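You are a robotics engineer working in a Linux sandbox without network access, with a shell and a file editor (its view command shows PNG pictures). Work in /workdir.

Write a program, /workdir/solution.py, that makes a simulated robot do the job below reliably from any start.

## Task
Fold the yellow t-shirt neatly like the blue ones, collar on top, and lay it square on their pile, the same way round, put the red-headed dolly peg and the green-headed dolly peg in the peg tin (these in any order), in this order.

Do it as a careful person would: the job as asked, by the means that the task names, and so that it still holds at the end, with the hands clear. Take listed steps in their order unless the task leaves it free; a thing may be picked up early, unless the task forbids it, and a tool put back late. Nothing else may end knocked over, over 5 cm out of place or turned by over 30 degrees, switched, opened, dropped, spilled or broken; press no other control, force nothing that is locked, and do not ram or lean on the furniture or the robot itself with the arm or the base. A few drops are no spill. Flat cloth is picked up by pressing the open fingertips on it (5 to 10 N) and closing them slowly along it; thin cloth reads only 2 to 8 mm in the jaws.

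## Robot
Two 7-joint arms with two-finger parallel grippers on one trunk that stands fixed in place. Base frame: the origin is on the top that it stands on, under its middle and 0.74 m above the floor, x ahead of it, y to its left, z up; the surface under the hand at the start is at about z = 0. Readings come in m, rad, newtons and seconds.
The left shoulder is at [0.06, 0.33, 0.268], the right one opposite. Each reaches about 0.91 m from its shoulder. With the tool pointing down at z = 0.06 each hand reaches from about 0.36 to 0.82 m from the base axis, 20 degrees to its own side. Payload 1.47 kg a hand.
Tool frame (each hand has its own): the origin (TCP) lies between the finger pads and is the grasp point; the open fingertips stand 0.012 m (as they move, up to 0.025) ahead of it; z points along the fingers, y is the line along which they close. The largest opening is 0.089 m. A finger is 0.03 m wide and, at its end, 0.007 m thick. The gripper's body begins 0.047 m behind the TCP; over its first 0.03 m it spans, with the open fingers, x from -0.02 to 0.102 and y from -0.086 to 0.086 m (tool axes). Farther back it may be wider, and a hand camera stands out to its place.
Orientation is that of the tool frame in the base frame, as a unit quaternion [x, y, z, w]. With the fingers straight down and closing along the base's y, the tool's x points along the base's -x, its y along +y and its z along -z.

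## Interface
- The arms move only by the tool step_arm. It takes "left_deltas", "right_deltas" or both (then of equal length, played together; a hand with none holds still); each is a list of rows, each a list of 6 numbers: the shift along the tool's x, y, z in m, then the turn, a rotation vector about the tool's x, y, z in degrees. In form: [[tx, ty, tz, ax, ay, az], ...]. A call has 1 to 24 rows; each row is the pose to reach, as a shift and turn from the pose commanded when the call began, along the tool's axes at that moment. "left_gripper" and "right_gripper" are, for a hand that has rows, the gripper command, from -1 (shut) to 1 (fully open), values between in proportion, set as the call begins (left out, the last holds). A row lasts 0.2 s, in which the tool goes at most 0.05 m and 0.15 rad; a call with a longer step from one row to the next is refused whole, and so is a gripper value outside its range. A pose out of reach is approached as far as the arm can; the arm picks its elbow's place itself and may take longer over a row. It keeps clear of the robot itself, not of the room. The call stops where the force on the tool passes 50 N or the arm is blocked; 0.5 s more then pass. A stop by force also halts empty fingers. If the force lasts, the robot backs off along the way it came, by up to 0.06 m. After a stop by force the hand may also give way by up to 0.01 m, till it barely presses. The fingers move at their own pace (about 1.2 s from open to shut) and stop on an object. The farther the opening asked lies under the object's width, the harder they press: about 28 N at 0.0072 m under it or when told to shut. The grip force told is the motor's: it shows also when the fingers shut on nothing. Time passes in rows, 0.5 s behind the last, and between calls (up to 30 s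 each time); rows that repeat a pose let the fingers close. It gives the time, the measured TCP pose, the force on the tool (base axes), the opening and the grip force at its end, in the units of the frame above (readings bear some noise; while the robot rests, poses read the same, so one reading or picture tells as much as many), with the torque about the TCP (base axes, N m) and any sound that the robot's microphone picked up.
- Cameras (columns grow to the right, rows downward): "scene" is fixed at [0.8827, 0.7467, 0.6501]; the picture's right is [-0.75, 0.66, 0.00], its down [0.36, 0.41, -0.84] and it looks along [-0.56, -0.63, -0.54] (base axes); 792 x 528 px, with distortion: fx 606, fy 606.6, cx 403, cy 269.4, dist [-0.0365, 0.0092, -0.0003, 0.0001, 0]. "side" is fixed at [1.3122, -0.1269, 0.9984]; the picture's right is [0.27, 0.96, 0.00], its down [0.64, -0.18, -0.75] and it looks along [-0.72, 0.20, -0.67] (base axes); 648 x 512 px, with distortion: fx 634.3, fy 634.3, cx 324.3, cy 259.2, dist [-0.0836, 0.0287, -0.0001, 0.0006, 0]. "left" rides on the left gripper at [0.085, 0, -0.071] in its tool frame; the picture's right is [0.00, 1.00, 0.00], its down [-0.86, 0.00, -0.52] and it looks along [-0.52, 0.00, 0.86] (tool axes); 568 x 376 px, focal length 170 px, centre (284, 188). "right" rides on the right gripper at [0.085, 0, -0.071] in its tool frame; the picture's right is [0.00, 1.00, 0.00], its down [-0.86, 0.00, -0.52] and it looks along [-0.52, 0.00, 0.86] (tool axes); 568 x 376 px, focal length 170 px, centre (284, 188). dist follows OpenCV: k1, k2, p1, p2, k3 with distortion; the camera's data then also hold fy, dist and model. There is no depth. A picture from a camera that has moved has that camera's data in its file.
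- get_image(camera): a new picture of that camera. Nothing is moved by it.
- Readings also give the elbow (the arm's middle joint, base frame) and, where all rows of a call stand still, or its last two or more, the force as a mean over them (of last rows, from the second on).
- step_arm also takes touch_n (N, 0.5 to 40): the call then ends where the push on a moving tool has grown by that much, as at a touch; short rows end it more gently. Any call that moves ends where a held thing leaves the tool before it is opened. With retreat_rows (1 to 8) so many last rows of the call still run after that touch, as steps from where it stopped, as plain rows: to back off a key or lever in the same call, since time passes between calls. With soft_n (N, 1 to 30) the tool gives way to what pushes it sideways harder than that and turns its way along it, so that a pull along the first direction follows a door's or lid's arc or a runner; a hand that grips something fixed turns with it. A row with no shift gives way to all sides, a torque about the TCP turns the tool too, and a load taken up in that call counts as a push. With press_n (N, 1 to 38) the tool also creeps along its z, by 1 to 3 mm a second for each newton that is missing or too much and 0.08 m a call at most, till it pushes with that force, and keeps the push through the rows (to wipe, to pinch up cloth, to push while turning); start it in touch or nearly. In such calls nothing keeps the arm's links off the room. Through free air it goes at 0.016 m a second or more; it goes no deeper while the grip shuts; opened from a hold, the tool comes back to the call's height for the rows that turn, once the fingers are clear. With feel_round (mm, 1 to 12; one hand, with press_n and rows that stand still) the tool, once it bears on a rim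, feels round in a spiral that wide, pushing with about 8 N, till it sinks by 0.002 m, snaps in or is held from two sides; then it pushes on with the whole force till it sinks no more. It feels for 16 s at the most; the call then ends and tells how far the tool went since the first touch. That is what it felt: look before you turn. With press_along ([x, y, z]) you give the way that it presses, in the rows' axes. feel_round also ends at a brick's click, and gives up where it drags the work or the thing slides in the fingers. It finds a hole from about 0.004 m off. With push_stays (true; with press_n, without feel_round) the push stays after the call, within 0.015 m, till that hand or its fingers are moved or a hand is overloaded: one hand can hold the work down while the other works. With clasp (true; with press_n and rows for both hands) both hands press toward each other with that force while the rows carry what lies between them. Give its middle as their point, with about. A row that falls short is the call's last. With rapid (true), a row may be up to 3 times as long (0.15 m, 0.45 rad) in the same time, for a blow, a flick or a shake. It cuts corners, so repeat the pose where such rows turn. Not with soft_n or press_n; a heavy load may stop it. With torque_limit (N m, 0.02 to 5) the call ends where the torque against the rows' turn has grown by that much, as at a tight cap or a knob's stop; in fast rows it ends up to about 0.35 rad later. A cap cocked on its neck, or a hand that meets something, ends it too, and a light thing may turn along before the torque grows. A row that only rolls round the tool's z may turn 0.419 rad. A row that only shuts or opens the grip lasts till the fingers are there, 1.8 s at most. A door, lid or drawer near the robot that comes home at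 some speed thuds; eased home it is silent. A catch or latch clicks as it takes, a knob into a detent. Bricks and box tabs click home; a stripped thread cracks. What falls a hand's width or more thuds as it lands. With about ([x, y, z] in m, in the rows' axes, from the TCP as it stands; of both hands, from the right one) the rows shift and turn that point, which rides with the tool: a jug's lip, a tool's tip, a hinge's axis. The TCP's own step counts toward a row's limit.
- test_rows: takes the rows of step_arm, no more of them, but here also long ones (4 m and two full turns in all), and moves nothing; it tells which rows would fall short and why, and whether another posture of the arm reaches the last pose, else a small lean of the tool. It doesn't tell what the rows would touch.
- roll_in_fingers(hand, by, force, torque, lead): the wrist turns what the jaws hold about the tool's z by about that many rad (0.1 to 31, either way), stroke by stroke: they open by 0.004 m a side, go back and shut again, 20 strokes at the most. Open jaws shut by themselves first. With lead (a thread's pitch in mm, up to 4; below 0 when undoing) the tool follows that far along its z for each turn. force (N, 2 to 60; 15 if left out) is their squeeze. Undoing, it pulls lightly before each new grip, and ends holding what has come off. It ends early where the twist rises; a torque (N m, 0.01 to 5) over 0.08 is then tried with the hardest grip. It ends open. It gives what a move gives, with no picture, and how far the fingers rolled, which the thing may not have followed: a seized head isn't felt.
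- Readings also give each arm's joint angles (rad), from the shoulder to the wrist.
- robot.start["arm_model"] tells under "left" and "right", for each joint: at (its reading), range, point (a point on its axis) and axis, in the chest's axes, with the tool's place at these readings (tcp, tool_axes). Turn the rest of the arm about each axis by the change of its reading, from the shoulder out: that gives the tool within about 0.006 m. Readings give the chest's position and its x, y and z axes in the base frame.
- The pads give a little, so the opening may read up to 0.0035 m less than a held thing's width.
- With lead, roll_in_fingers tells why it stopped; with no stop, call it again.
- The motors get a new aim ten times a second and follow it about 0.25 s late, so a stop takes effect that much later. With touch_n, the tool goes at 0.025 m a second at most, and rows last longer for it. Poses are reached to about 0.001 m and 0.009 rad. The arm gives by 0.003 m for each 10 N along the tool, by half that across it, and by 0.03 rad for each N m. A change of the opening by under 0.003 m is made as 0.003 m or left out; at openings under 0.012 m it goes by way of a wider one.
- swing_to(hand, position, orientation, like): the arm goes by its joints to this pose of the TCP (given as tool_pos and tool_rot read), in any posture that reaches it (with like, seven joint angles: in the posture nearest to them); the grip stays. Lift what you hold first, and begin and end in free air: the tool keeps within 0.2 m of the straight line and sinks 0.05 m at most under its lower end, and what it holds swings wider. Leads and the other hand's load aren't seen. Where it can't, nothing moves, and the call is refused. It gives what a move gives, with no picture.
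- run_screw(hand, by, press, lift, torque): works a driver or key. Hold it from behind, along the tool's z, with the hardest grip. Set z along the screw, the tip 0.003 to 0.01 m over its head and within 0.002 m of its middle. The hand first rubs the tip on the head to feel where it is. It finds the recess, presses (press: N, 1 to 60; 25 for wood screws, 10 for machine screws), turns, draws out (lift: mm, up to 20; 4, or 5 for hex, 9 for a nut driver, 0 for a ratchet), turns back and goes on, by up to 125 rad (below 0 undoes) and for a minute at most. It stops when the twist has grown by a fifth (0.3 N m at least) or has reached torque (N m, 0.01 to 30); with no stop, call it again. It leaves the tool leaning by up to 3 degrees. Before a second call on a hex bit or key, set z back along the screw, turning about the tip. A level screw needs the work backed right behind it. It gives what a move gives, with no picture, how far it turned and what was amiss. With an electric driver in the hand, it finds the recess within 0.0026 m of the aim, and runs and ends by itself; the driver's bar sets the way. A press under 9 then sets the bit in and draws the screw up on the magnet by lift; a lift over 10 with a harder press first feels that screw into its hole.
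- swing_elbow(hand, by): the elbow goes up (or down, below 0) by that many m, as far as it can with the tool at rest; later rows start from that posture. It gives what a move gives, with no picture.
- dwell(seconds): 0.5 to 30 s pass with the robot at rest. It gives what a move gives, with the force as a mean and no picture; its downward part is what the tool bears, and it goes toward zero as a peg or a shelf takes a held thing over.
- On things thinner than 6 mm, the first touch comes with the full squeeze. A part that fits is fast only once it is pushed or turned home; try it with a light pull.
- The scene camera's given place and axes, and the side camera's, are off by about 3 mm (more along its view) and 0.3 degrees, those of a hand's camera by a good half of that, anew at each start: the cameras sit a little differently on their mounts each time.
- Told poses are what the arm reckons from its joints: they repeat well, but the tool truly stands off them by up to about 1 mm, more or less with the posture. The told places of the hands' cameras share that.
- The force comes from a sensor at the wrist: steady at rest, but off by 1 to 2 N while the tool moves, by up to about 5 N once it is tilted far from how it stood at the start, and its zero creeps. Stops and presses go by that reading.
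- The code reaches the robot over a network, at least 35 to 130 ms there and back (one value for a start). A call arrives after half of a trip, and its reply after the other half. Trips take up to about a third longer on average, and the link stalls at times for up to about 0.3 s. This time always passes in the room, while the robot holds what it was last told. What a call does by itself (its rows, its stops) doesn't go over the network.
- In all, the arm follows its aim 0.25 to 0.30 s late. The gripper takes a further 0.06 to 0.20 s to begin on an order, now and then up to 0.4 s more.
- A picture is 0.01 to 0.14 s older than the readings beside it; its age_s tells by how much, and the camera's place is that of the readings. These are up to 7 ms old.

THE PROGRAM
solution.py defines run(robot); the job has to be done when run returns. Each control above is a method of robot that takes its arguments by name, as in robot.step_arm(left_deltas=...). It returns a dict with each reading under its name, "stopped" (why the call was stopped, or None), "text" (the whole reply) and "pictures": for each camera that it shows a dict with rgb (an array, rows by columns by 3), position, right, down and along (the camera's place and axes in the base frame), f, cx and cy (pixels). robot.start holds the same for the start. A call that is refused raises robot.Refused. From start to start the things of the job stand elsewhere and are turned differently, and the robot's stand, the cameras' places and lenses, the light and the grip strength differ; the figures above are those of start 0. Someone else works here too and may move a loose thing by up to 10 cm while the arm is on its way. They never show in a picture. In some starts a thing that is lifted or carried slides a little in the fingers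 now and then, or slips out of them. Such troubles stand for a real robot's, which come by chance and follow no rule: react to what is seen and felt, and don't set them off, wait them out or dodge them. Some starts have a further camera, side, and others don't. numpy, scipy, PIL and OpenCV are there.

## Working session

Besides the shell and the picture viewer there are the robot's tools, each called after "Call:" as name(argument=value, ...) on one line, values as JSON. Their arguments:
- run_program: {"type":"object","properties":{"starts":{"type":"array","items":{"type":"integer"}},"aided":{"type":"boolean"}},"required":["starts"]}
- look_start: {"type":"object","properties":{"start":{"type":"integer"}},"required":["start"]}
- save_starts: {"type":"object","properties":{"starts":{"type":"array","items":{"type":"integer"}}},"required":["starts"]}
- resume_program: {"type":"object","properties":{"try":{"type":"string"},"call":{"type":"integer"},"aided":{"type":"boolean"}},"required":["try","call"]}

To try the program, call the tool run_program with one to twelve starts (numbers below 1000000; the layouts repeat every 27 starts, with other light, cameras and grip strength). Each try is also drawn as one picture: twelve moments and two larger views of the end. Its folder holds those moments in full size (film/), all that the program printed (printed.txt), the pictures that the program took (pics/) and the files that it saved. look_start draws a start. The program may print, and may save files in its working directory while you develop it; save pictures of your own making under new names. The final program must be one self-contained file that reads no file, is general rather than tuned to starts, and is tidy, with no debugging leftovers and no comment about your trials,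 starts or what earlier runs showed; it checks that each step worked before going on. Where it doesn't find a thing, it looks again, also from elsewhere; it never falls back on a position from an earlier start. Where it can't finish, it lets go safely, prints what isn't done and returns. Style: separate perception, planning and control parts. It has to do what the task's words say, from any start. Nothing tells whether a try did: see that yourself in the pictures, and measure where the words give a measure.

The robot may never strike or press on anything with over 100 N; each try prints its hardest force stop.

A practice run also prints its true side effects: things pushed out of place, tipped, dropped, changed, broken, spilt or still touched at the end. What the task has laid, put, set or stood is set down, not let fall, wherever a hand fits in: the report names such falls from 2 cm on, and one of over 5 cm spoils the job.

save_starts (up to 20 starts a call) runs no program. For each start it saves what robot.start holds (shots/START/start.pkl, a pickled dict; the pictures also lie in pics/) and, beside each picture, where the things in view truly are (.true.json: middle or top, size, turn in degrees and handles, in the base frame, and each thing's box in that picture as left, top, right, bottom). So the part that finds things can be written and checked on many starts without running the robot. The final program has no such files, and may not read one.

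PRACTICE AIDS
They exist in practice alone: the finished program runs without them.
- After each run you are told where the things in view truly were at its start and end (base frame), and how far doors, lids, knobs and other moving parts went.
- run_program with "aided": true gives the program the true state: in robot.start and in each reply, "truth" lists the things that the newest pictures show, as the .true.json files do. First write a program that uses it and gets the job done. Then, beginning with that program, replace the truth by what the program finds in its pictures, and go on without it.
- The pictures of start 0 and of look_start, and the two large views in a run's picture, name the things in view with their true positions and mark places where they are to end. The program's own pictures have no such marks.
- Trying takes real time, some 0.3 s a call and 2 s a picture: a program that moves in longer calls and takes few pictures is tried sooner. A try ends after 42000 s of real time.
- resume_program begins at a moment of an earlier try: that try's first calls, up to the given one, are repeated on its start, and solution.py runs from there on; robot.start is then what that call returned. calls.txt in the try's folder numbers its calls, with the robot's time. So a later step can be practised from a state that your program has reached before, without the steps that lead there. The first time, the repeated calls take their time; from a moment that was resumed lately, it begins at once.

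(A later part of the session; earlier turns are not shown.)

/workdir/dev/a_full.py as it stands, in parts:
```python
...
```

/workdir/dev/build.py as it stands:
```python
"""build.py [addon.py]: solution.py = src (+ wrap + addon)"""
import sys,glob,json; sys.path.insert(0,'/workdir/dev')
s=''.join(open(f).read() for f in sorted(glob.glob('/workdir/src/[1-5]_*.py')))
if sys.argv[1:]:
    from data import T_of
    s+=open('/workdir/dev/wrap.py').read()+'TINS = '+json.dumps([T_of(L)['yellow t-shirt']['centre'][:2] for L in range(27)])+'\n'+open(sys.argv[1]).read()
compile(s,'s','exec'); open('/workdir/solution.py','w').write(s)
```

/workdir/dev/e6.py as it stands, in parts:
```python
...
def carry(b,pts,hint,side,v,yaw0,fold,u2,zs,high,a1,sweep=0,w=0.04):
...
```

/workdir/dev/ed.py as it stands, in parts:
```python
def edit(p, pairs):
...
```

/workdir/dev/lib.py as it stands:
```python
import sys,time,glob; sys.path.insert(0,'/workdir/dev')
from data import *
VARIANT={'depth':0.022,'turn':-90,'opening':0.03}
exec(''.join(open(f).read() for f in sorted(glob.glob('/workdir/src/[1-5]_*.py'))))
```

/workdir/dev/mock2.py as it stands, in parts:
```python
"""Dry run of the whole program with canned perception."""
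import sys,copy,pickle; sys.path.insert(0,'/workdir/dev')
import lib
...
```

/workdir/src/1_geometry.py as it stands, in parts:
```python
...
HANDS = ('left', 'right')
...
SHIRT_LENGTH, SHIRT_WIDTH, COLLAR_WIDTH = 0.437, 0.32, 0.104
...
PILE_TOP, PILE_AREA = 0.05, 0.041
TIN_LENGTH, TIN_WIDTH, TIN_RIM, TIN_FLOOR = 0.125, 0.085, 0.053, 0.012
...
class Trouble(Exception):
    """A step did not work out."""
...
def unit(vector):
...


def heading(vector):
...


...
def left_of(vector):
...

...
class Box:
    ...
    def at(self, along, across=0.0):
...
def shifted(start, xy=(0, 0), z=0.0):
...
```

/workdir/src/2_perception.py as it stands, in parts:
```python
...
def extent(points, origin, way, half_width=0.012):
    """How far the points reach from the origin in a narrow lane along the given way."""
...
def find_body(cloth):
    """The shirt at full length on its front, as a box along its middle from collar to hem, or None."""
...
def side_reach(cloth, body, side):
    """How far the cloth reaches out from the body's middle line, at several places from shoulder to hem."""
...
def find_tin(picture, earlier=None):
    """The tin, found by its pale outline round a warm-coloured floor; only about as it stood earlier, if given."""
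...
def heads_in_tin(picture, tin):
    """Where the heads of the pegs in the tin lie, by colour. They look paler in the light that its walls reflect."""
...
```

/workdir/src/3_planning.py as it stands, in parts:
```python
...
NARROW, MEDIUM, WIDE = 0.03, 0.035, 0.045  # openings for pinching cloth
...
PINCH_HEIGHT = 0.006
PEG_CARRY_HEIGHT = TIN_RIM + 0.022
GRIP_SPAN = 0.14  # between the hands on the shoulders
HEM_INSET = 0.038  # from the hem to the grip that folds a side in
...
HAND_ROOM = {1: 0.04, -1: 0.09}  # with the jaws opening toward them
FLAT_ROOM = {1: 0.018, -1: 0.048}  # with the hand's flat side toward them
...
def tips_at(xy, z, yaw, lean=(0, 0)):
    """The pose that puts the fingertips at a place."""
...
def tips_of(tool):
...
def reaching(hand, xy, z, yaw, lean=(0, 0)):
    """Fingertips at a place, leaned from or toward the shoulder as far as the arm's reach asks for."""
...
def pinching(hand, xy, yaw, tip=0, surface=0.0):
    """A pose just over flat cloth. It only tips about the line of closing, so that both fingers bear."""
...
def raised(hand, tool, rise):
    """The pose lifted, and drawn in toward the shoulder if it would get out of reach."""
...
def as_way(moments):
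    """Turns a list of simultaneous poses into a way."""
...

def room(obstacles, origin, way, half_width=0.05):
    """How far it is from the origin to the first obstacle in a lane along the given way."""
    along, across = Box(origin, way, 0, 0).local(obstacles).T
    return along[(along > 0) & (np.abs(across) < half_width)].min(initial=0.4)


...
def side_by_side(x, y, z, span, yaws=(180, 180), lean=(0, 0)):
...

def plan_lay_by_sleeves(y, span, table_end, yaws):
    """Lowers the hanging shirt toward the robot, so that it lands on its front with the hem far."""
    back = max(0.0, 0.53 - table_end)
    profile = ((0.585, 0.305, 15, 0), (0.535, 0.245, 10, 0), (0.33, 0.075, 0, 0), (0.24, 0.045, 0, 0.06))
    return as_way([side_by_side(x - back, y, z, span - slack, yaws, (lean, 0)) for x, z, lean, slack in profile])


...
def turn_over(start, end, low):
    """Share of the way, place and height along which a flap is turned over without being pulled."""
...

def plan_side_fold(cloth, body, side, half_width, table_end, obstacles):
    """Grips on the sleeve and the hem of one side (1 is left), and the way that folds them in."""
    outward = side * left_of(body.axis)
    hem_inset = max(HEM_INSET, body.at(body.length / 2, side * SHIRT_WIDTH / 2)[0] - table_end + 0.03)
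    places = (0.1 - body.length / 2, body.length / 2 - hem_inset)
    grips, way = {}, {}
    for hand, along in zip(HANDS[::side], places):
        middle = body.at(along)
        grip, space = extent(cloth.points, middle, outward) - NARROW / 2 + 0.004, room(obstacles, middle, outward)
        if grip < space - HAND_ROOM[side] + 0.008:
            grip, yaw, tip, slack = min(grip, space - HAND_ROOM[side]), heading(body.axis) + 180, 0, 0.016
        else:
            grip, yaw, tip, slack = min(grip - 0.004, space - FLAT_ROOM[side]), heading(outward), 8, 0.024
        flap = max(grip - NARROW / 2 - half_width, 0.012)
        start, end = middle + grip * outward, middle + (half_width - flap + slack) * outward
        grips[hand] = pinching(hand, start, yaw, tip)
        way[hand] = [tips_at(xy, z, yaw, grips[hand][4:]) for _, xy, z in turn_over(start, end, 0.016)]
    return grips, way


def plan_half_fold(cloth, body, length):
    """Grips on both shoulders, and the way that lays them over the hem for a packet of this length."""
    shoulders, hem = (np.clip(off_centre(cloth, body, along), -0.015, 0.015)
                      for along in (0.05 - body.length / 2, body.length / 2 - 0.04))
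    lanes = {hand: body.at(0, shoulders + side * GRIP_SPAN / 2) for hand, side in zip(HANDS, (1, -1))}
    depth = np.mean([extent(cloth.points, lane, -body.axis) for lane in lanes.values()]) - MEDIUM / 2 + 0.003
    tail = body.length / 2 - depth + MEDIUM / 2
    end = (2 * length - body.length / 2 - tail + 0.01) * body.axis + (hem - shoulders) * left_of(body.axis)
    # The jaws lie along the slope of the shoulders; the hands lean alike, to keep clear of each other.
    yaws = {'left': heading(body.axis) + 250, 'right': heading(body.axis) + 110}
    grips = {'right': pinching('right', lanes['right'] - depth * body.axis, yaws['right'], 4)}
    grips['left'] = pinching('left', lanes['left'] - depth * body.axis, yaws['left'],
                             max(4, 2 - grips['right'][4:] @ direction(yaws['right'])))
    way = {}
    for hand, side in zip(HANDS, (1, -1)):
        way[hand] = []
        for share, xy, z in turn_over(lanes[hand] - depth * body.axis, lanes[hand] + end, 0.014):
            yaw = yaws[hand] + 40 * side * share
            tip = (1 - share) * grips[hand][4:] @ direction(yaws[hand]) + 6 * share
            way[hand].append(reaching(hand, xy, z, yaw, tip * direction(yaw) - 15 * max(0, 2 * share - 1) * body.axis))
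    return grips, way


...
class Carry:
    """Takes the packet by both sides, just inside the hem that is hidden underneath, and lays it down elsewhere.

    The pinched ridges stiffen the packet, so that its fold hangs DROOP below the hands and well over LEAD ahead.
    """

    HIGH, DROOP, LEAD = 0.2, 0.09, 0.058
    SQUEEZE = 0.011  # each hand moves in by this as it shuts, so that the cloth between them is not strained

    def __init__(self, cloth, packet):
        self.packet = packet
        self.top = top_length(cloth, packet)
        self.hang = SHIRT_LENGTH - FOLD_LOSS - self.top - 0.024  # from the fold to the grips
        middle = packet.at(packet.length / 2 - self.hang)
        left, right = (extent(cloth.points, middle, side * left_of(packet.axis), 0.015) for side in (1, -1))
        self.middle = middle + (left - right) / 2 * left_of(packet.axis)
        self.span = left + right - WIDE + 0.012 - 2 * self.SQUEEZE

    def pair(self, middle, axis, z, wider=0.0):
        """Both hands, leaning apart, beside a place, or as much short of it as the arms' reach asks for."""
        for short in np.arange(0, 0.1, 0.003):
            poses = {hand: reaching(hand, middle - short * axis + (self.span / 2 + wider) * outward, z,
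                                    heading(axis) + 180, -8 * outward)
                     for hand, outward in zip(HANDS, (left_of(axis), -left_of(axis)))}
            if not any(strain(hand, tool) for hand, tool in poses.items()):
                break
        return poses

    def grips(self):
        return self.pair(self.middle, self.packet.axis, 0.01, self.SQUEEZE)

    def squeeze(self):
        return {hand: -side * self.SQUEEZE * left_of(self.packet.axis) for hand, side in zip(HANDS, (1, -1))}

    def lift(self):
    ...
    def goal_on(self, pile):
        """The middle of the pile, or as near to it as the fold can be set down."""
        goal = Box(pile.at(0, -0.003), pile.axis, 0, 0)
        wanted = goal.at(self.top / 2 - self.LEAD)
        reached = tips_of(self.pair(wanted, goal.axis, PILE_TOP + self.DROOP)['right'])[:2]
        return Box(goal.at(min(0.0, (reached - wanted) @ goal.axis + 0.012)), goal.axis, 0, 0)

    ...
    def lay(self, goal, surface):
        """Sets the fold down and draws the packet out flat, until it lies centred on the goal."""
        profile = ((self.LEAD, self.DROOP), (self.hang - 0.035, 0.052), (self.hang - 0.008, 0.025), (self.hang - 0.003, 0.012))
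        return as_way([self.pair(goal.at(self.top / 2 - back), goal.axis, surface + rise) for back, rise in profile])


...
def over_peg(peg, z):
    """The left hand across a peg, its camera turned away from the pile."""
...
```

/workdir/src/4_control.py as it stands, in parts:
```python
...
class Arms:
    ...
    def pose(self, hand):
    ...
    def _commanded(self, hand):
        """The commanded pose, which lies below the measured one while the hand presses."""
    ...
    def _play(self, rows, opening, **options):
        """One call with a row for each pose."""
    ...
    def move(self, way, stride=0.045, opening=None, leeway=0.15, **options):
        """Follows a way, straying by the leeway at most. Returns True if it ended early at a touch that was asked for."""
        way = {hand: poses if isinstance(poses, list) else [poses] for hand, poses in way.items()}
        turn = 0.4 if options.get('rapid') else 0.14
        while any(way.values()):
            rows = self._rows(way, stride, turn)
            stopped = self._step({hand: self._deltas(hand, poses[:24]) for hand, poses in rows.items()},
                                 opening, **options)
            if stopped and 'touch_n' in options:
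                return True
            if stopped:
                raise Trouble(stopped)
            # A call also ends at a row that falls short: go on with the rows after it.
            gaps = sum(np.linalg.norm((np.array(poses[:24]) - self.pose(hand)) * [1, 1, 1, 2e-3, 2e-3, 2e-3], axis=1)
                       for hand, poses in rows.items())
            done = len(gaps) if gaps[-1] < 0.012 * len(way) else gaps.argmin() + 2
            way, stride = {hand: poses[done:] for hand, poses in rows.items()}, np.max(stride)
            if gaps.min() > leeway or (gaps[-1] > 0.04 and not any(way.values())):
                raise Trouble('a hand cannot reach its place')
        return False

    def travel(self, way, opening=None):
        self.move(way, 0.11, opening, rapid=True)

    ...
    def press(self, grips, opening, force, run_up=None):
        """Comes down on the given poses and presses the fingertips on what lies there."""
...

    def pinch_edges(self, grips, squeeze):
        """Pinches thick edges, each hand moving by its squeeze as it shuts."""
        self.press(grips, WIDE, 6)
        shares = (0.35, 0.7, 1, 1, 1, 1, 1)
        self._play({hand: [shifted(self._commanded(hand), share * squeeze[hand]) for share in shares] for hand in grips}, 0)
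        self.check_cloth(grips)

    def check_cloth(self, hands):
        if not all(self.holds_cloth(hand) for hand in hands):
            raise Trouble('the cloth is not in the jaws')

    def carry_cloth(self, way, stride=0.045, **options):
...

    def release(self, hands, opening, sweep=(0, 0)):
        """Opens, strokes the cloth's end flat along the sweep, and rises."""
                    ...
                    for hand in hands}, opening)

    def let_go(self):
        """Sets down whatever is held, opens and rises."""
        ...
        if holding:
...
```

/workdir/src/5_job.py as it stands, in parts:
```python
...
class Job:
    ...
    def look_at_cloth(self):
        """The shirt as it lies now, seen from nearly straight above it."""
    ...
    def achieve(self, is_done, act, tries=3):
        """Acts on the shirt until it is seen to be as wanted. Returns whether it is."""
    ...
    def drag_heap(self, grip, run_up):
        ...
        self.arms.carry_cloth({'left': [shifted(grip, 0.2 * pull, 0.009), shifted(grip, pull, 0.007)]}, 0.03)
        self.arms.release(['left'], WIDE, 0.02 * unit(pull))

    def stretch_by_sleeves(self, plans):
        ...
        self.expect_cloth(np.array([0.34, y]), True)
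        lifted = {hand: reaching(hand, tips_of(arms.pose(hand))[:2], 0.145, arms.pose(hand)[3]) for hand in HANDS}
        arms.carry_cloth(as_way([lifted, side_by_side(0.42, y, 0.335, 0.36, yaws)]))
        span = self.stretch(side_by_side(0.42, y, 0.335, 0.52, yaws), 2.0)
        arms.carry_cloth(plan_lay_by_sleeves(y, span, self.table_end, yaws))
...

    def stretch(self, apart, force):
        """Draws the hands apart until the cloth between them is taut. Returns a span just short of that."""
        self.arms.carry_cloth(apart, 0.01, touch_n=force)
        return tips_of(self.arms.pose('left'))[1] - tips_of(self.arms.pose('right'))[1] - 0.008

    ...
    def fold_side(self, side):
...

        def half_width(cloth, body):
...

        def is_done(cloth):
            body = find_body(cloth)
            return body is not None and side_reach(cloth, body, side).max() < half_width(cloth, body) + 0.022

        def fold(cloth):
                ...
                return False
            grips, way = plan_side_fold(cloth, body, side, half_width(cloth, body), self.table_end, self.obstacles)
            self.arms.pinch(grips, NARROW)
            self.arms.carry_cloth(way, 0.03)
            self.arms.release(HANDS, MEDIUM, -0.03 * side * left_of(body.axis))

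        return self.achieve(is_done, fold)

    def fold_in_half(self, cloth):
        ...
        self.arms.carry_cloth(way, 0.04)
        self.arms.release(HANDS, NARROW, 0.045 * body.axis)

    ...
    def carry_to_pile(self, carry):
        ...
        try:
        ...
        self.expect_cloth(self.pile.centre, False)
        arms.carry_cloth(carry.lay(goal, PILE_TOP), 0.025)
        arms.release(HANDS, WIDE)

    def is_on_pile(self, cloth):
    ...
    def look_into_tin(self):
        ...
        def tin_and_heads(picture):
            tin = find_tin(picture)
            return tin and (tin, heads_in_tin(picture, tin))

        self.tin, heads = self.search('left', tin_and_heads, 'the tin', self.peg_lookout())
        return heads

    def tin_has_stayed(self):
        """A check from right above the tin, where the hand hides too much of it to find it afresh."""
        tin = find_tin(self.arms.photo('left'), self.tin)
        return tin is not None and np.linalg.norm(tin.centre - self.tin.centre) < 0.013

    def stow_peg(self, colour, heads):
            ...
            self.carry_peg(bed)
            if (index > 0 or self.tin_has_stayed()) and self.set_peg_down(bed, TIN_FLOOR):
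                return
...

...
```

```bash
cd /workdir && cp -r src src_020 && cat > /tmp/e.py <<'EOF'
import sys; sys.path.insert(0,'/workdir/dev')
from ed import edit
edit('src/3_planning.py', [
("PEG_CARRY_HEIGHT = TIN_RIM + 0.022\n", "PEG_CARRY_HEIGHT = TIN_RIM + 0.07  # clears the rim even with a peg that hangs by its end\n"),
(("def plan_side_fold(", "def plan_half_fold("), '''def plan_side_fold(cloth, body, side, half_width, table_end, obstacles):
    """Grips on the sleeve and the hem of one side (1 is left), the way that folds them in, and the strokes after it."""
    outward = side * left_of(body.axis)
    hem_inset = max(HEM_INSET, body.at(body.length / 2, side * SHIRT_WIDTH / 2)[0] - table_end + 0.03)
    places = (0.1 - body.length / 2, body.length / 2 - hem_inset)
    grips, way, strokes = {}, {}, {}
    for hand, along in zip(HANDS[::side], places):
        middle = body.at(along)
        edge, space = extent(cloth.points, middle, outward), room(obstacles, middle, outward)
        # What lies beyond the grip is not turned over, and has to end up inside the strip all the same.
        if space - HAND_ROOM[side] > min(edge - 0.019, (edge + half_width) / 2 + 0.023):
            grip = min(edge - 0.011, space - HAND_ROOM[side])
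            yaw, tip, loss, stroke = heading(body.axis) + 180, 0, 0.031, 0.03
        else:
            grip = min(edge - 0.015, space - FLAT_ROOM[side])
            yaw, tip, loss, stroke = heading(outward), 8, 0.07, 0.0
        end = min(2 * half_width - grip + loss, half_width - (edge - grip) - 0.005)
        grips[hand] = pinching(hand, middle + grip * outward, yaw, tip)
        way[hand] = [tips_at(xy, z, yaw, grips[hand][4:])
                     for _, xy, z in turn_over(middle + grip * outward, middle + end * outward, 0.016)]
        strokes[hand] = -np.clip(end + 0.01, 0, stroke) * outward
    return grips, way, strokes


'''),
("""    SQUEEZE = 0.011  # each hand moves in by this as it shuts, so that the cloth between them is not strained
""", """    # Each hand moves in as it shuts and out as it opens, so that the cloth between them is neither strained nor rucked.
    SQUEEZE, SPREAD = 0.011, 0.019
"""),
("def pair(self, middle, axis, z, wider=0.0):", "def pair(self, middle, axis, z, wider=0.0, lean=8):"),
("heading(axis) + 180, -8 * outward)", "heading(axis) + 180, -lean * outward)"),
("""        return self.pair(self.middle, self.packet.axis, 0.01, self.SQUEEZE)

    def squeeze(self):
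        return {hand: -side * self.SQUEEZE * left_of(self.packet.axis) for hand, side in zip(HANDS, (1, -1))}
""", """        \"\"\"The outer fingers stand on the table beside the packet, to scoop up all of its layers.\"\"\"
        return self.pair(self.middle, self.packet.axis, 0.01, self.SQUEEZE, 13)

    def squeeze(self):
        return apart(self.packet.axis, -self.SQUEEZE)

    def spread(self, goal):
        return apart(goal.axis, self.SPREAD)
"""),
("(reached - wanted) @ goal.axis + 0.012)", "(reached - wanted) @ goal.axis + 0.02)"),
("((self.LEAD, self.DROOP), (self.hang - 0.035, 0.052), (self.hang - 0.008, 0.025), (self.hang - 0.003, 0.012))",
 "((self.LEAD, self.DROOP), (self.hang - 0.024, 0.05), (self.hang - 0.008, 0.028), (self.hang - 0.003, 0.012))"),
("def room(obstacles", '''def apart(axis, distance):
    """A shift for each hand, out to its own side of an axis."""
    return {'left': distance * left_of(axis), 'right': -distance * left_of(axis)}


def room(obstacles'''),
("def plan_lay_by_sleeves(", '''def plan_lift_by_sleeves(grips, y, yaws):
    """Lifts the heap clear, a little toward the open, and hangs it up between the hands."""
    hung, lifted = side_by_side(0.42, y, 0.335, 0.36, yaws), {}
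    for hand, grip in grips.items():
        lifted[hand] = reaching(hand, (0.8 * tips_of(grip) + 0.2 * tips_of(hung[hand]))[:2], 0.145, grip[3])
    return as_way([lifted, hung])


def plan_lay_by_sleeves('''),
])
edit('src/4_control.py', [
("        while any(way.values()):\n", "        for _ in range(8):\n"),
("""            if gaps.min() > leeway or (gaps[-1] > 0.04 and not any(way.values())):
                raise Trouble('a hand cannot reach its place')
        return False
""", """            if gaps.min() > leeway or (gaps[-1] > 0.04 and not any(way.values())):
                break
            if not any(way.values()):
                return False
        raise Trouble('a hand cannot reach its place')
"""),
(("    def pinch_edges(", "    def check_cloth("), '''    def _shift_with_jaws(self, shifts, opening, rows):
        """Shifts each hand in the time that its jaws take to move."""
        shares = np.minimum(0.35 * np.arange(1, rows + 1), 1)
        self._play({hand: [shifted(self._commanded(hand), share * shift) for share in shares]
                    for hand, shift in shifts.items()}, opening)

    def pinch_edges(self, grips, squeeze):
        """Pinches thick edges, each hand moving by its squeeze as it shuts."""
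        self.press(grips, WIDE, 6)
        self._shift_with_jaws(squeeze, 0, 7)
        self.check_cloth(grips)

    def release_edges(self, spread):
        self._shift_with_jaws(spread, WIDE, 3)
        self.release(spread, WIDE)

'''),
(("    def release(self", "    def let_go("), '''    def release(self, hands, opening, strokes=None):
        """Opens, strokes the cloth's end flat by a shift for each hand, and rises."""
        profile = [(0, 0)] * 3 + [(1 / 3, 0), (2 / 3, 0), (1, 0)] * bool(strokes) + [(1, 0.03), (1, 0.06), (1, 0.09)]
        strokes = strokes or dict.fromkeys(hands, np.zeros(2))
        self._play({hand: [raised(hand, shifted(self.pose(hand), share * strokes[hand]), rise) for share, rise in profile]
                    for hand in hands}, opening)

'''),
])
edit('src/5_job.py', [
("self.arms.release(['left'], WIDE, 0.02 * unit(pull))", "self.arms.release(['left'], WIDE, {'left': 0.02 * unit(pull)})"),
("""        lifted = {hand: reaching(hand, tips_of(arms.pose(hand))[:2], 0.145, arms.pose(hand)[3]) for hand in HANDS}
        arms.carry_cloth(as_way([lifted, side_by_side(0.42, y, 0.335, 0.36, yaws)]))
""", """        arms.carry_cloth(plan_lift_by_sleeves({hand: arms.pose(hand) for hand in HANDS}, y, yaws))
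"""),
("    def stretch(self, apart, force):", "    def stretch(self, poses, force):"),
("self.arms.carry_cloth(apart, 0.01, touch_n=force)", "self.arms.carry_cloth(poses, 0.01, touch_n=force)"),
("""        def is_done(cloth):
            body = find_body(cloth)
            return body is not None and side_reach(cloth, body, side).max() < half_width(cloth, body) + 0.022
""", """        def is_done(cloth, tolerance=0.022):
            body = find_body(cloth)
            return body is not None and side_reach(cloth, body, side).max() < half_width(cloth, body) + tolerance
"""),
("            grips, way = plan_side_fold(cloth, body, side, half_width(cloth, body), self.table_end, self.obstacles)",
 "            grips, way, strokes = plan_side_fold(cloth, body, side, half_width(cloth, body), self.table_end, self.obstacles)"),
("self.arms.release(HANDS, MEDIUM, -0.03 * side * left_of(body.axis))", "self.arms.release(HANDS, MEDIUM, strokes)"),
("        return self.achieve(is_done, fold)\n", "        return self.achieve(is_done, fold) or is_done(self.look_at_cloth(), 0.04)\n"),
("self.arms.release(HANDS, NARROW, 0.045 * body.axis)", "self.arms.release(HANDS, NARROW, dict.fromkeys(HANDS, 0.045 * body.axis))"),
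("""        arms.carry_cloth(carry.lay(goal, PILE_TOP), 0.025)
        arms.release(HANDS, WIDE)
""", """        arms.carry_cloth(carry.lay(goal, PILE_TOP), 0.025)
        arms.release_edges(carry.spread(goal))
"""),
("""            tin = find_tin(picture)
            return tin and (tin, heads_in_tin(picture, tin))
""", """            tin = find_tin(picture)
            if tin is None or np.linalg.norm(tin.centre - self.tin.centre) > 0.15:
                return None
            return tin, heads_in_tin(picture, tin)
"""),
("""    def tin_has_stayed(self):
        \"\"\"A check from right above the tin, where the hand hides too much of it to find it afresh.\"\"\"
""", """    def tin_has_stayed(self, bed):
        \"\"\"A check from just above the tin, where the hand hides too much of it to find it afresh.\"\"\"
        self.arms.move({'left': over_peg(bed, TIN_RIM + 0.022)}, touch_n=3.5)
"""),
("(index > 0 or self.tin_has_stayed())", "(index > 0 or self.tin_has_stayed(bed))"),
])
EOF
python3 /tmp/e.py && python3 dev/build.py && cat dev/mock2.py | head -120 && python3 dev/mock2.py q 2>&1 | tail -40
```

```text
"""Dry run of the whole program with canned perception."""
import sys,copy,pickle; sys.path.insert(0,'/workdir/dev')
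import lib
from lib import *
from mock import skeleton, Refused, SH, Rot
G=lib.__dict__
REAL={k:G[k] for k in ('find_cloth','find_room','find_free_table','find_pile','find_tin','find_peg','heads_in_tin')}
def canned(f,h=0.005): return REAL['find_cloth'](load('/workdir/runs/'+f),h)
CAN={'S1':canned('006_start26/pics/014_right.png'),'S1b':canned('006_start1/pics/014_right.png'),'flat':canned('006_start26/pics/030_right.png'),'one':canned('007_start26/pics/048_right.png'),'strip':canned('010_start26/pics/070_right.png'),'packet':canned('010_start26/pics/085_right.png')}
def moved(c,frm,to,turn=0,stretch=None):
    R=np.array([direction(turn),direction(turn+90)]); f=lambda p:(p-frm)@R+to
    return Cloth(f(c.points),c.area,None if c.print_at is None else f(c.print_at))
class Mock:
    Refused=Refused
    def __init__(s,L,quiet=False):
        s.L=L; s.T=T_of(L); s.start=pickle.load(open(f'/workdir/shots/{L}/start.pkl','rb')); s.st=dict(s.start); s.calls=s.shots=0; s.held=0.004; s.span=None; s.trace=[]; s.quiet=quiet
    def where(s):
        import inspect
        return '/'.join([f.function for f in inspect.stack()[2:] if f.function in ('survey','clear_pegs_from_pile','drag_heap','far_tip','stretch_by_sleeves','smooth_hem','lay_by_hem','fold','fold_in_half','carry_to_pile','spin','tug','pick_peg','set_peg_down','stow_peg','look_from','pinch','release','carry_cloth','let_go')][::-1])
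    def swing_to(s,hand,position,orientation,like):
        st=dict(s.st); st[hand+'_tool_pos']=position; st[hand+'_tool_rot']=orientation; st[hand+'_joint angles']=like; st['t']+=2; st['stopped']=None; s.st=st; s.calls+=1; return st
    def step_arm(s,**a):
        import json; json.dumps(a)
        s.calls+=1; st=dict(s.st); st['pictures']={}; st['stopped']=None; st['text']=''
        H=[h for h in SH if h+'_deltas' in a]; n=len(a[H[0]+'_deltas']); assert 1<=n<=24 and all(len(a[h+'_deltas'])==n for h in H)
        k=3 if a.get('rapid') else 1
        base={h:(np.array(st[h+'_tool_pos']),Rot.from_quat(st[h+'_tool_rot']).as_matrix()) for h in SH}; cur=dict(base); worst=(9,0); bad={}; dt=0; low=9
        for i in range(n):
            step=0
            for h in H:
                r=np.array(a[h+'_deltas'][i]); p=base[h][0]+base[h][1]@r[:3]; R=base[h][1]@Rot.from_rotvec(r[3:],degrees=True).as_matrix()
                step=max(step,np.linalg.norm(p-cur[h][0]))
                if np.linalg.norm(p-cur[h][0])>0.05*k+1e-6 or Rot.from_matrix(cur[h][1].T@R).magnitude()>0.15*k+1e-6: raise Refused(f'row {i} too long {np.linalg.norm(p-cur[h][0])} {Rot.from_matrix(cur[h][1].T@R).magnitude()}')
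                bear=lambda p:np.arctan2(p[1]-SH[h][1],p[0]-SH[h][0])
                dq=Rot.from_matrix(R@cur[h][1].T).as_rotvec(); zz=-R[:,2]
                dy=(dq@zz+dq[2])/(1+zz[2])-(bear(p)-bear(cur[h][0]))
                J=list(st[h+'_joint angles']); J[6]+=dy*(1 if h=='left' else -1); st[h+'_joint angles']=J
                if abs(J[6])>2.95: bad[h+' j7']=round(J[6],2)
                cur[h]=(p,R); D=skeleton(h,p,R)[1]
                if D>0.645: bad[f'{h} far']=max(round(D,3),bad.get(f'{h} far',0))
                if D<0.14: bad[f'{h} near']=min(round(D,3),bad.get(f'{h} near',9))
            dt+=max(0.2,step/0.025) if 'touch_n' in a else 0.2
            A,B=skeleton('left',*cur['left'])[0],skeleton('right',*cur['right'])[0]
            c=min(np.linalg.norm(p-q)-r-t for p,r in A for q,t in B); worst=min(worst,(c,i))
            if 'touch_n' in a and len(H)==2 and s.span and cur['left'][0][1]-cur['right'][0][1]>s.span: st['stopped']='touch'; break
        w=s.where()
        if worst[0]<0.008 or bad: print(f'  L{s.L} c{s.calls} {w}: clearance {worst[0]:.3f} row {worst[1]}/{n}',bad,{h[0]:cur[h][0].round(2).tolist() for h in SH})
        for h in H:
            st[h+'_tool_pos']=list(cur[h][0]); st[h+'_tool_rot']=list(Rot.from_matrix(cur[h][1]).as_quat())
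            if 'press_n' in a: st[h+'_contact_force']=[0,0,a['press_n']]
            elif np.abs(a[h+'_deltas']).max()>0: st[h+'_contact_force']=[0,0,0]
            if h+'_gripper' in a:
                assert -1<=a[h+'_gripper']<=1; st[h+'_width']=max(s.held,(a[h+'_gripper']+1)/2*0.089)
        st['t']+=dt+0.6+0.8*('press_n' in a); s.st=st; s.trace.append((w,n,round(dt,1),{h:cur[h][0].round(3).tolist() for h in H})); return st
    def get_image(s,camera):
        s.shots+=1; return {'pictures':{camera:camera}}
def box(t,flip=0):
    return Box(np.array(t['centre'][:2]),direction(t['yaw']+flip),*t['size'][:2])
def dry(L,curl=False,off=(0.02,0.005),verbose=False):
    m=Mock(L); T=m.T; W={'cloth':REAL['find_cloth'](pic(L,'007_right'),0.01),'in':{}}
    pile=REAL['find_pile'](pic(L,'008_left')); pegs={c:box(T[c+'-headed dolly peg']) for c in PEG_COLOURS}
    G['find_cloth']=lambda p,h:W['cloth']; G['find_room']=lambda p:REAL['find_room'](pic(L,'004_right')); G['find_free_table']=lambda p:REAL['find_free_table'](pic(L,'005_left'))
    G['find_pile']=lambda p:pile; G['find_tin']=lambda p,near=None:box(T['peg tin']); G['find_peg']=lambda p,c,near=None:pegs[c]; G['heads_in_tin']=lambda p,t:dict(W['in'])
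    class J(Job):
        def drag_heap(s,grip,run_up):
            super().drag_heap(grip,run_up); W['cloth']=moved(W['cloth'],grip[:2],grip[:2]+0.7*(s.arms.pose('left')[:2]-grip[:2])); print('  drag')
        def stretch_by_sleeves(s,c):
            m.span=0.40; super().stretch_by_sleeves(c); k=CAN['S1']; y=plan_stretch_lane(s.hem_place,s.obstacles); print('  hem',s.hem_place.round(3),'lane %.3f'%y); W['cloth']=moved(k,find_hem(k).centre,np.array([0.51,y+0.02]))
        def lay_by_hem(s,hem):
            m.span=hem.width-0.02; super().lay_by_hem(hem); b=find_body(CAN['flat']); W['cloth']=moved(CAN['flat'],b.at(b.length/2),s.hem_place); W['next']=['one','strip']
        def fold_side(s,side):
            rel=s.arms.release
            def release(*a):
                rel(*a); k=CAN[W['next'].pop(0)]; b=find_body(k); W['cloth']=moved(k,b.at(b.length/2),s.hem_place)
            s.arms.release=release; r=super().fold_side(side); del s.arms.release; return r
        def put(s,centre,axis):
            k=CAN['packet']; b=find_packet(k); loc=b.local(k.points); n=Box(centre,axis,0,0)
            f=lambda l:centre+np.outer(l[:,0]*1.07,axis)+np.outer(l[:,1]*0.97,left_of(axis))
            W['cloth']=Cloth(f(loc),k.area*1.04,f(b.local(k.print_at)[None])[0])
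        def fold_in_half(s,c):
            super().fold_in_half(c); s.put(s.hem_place+[0.04-0.115,0],-AHEAD)
        def spin(s,p):
            super().spin(p); s.put(s.cloth_place,pile.axis)
        def bring_to_pile(s,c):
            was=find_packet(c).axis[0]>0; super().bring_to_pile(c)
            if was: s.put(pile.centre+off,pile.axis)
        def tug(s,c):
            super().tug(c); s.put(pile.centre,pile.axis)
        def pick_peg(s,p,c):
            m.held=0.016; W['c']=c; super().pick_peg(p,c)
        def set_peg_down(s,bed,floor):
            super().set_peg_down(bed,floor); m.held=0.004
            if floor: W['in'][W['c']]=bed.at(0.037)
            else: pegs[W['c']]=bed; print('  moved aside',W['c'],bed.centre.round(3))
            return True
    old=G['Job']; G['Job']=J
    try: G['run'](m)
    finally: G['Job']=old
    print('L',L,'t',round(m.st['t'],1),'calls',m.calls,'shots',m.shots)
    if verbose:
        for t in m.trace: print(t)
    return m
if __name__=='__main__':
    for L in map(int,sys.argv[2:]) if sys.argv[2:] else range(27): dry(L,curl=L%3==0,verbose='v' in sys.argv[1])
L 14 t 153.5 calls 78 shots 23
  hem [ 0.545 -0.01 ] lane -0.099
Done: the yellow shirt lies folded on the pile, and both pegs are in the tin.
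L 15 t 150.9 calls 78 shots 23
  hem [0.53 0.04] lane 0.047
Done: the yellow shirt lies folded on the pile, and both pegs are in the tin.
L 16 t 153.5 calls 78 shots 23
  hem [ 0.545 -0.11 ] lane -0.100
Done: the yellow shirt lies folded on the pile, and both pegs are in the tin.
L 17 t 154.0 calls 78 shots 23
  drag
  hem [ 0.53 -0.05] lane -0.049
Done: the yellow shirt lies folded on the pile, and both pegs are in the tin.
L 18 t 164.7 calls 85 shots 24
  hem [ 0.545 -0.05 ] lane -0.100
Done: the yellow shirt lies folded on the pile, and both pegs are in the tin.
L 19 t 154.7 calls 78 shots 23
  hem [ 0.545 -0.01 ] lane -0.086
Done: the yellow shirt lies folded on the pile, and both pegs are in the tin.
L 20 t 154.9 calls 78 shots 23
  hem [ 0.545 -0.09 ] lane -0.100
Done: the yellow shirt lies folded on the pile, and both pegs are in the tin.
L 21 t 155.1 calls 78 shots 23
  hem [ 0.56 -0.03] lane -0.081
Done: the yellow shirt lies folded on the pile, and both pegs are in the tin.
L 22 t 152.9 calls 78 shots 23
  moved aside red [0.348 0.242]
  hem [ 0.545 -0.06 ] lane -0.100
Done: the yellow shirt lies folded on the pile, and both pegs are in the tin.
L 23 t 172.3 calls 87 shots 24
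  drag
  hem [ 0.52 -0.01] lane -0.013
Done: the yellow shirt lies folded on the pile, and both pegs are in the tin.
L 24 t 166.7 calls 85 shots 24
  hem [ 0.56 -0.04] lane -0.085
Done: the yellow shirt lies folded on the pile, and both pegs are in the tin.
L 25 t 153.7 calls 78 shots 23
  hem [ 0.545 -0.04 ] lane -0.053
Done: the yellow shirt lies folded on the pile, and both pegs are in the tin.
L 26 t 153.7 calls 78 shots 23
```

```bash
cd /workdir && python3 dev/mock2.py q 2>&1 | grep -v "^  hem\|^Done\|^L \|drag$" ; python3 dev/build.py dev/a_full.py
```

```text
  moved aside red [0.348 0.25 ]
  moved aside red [0.348 0.242]
```

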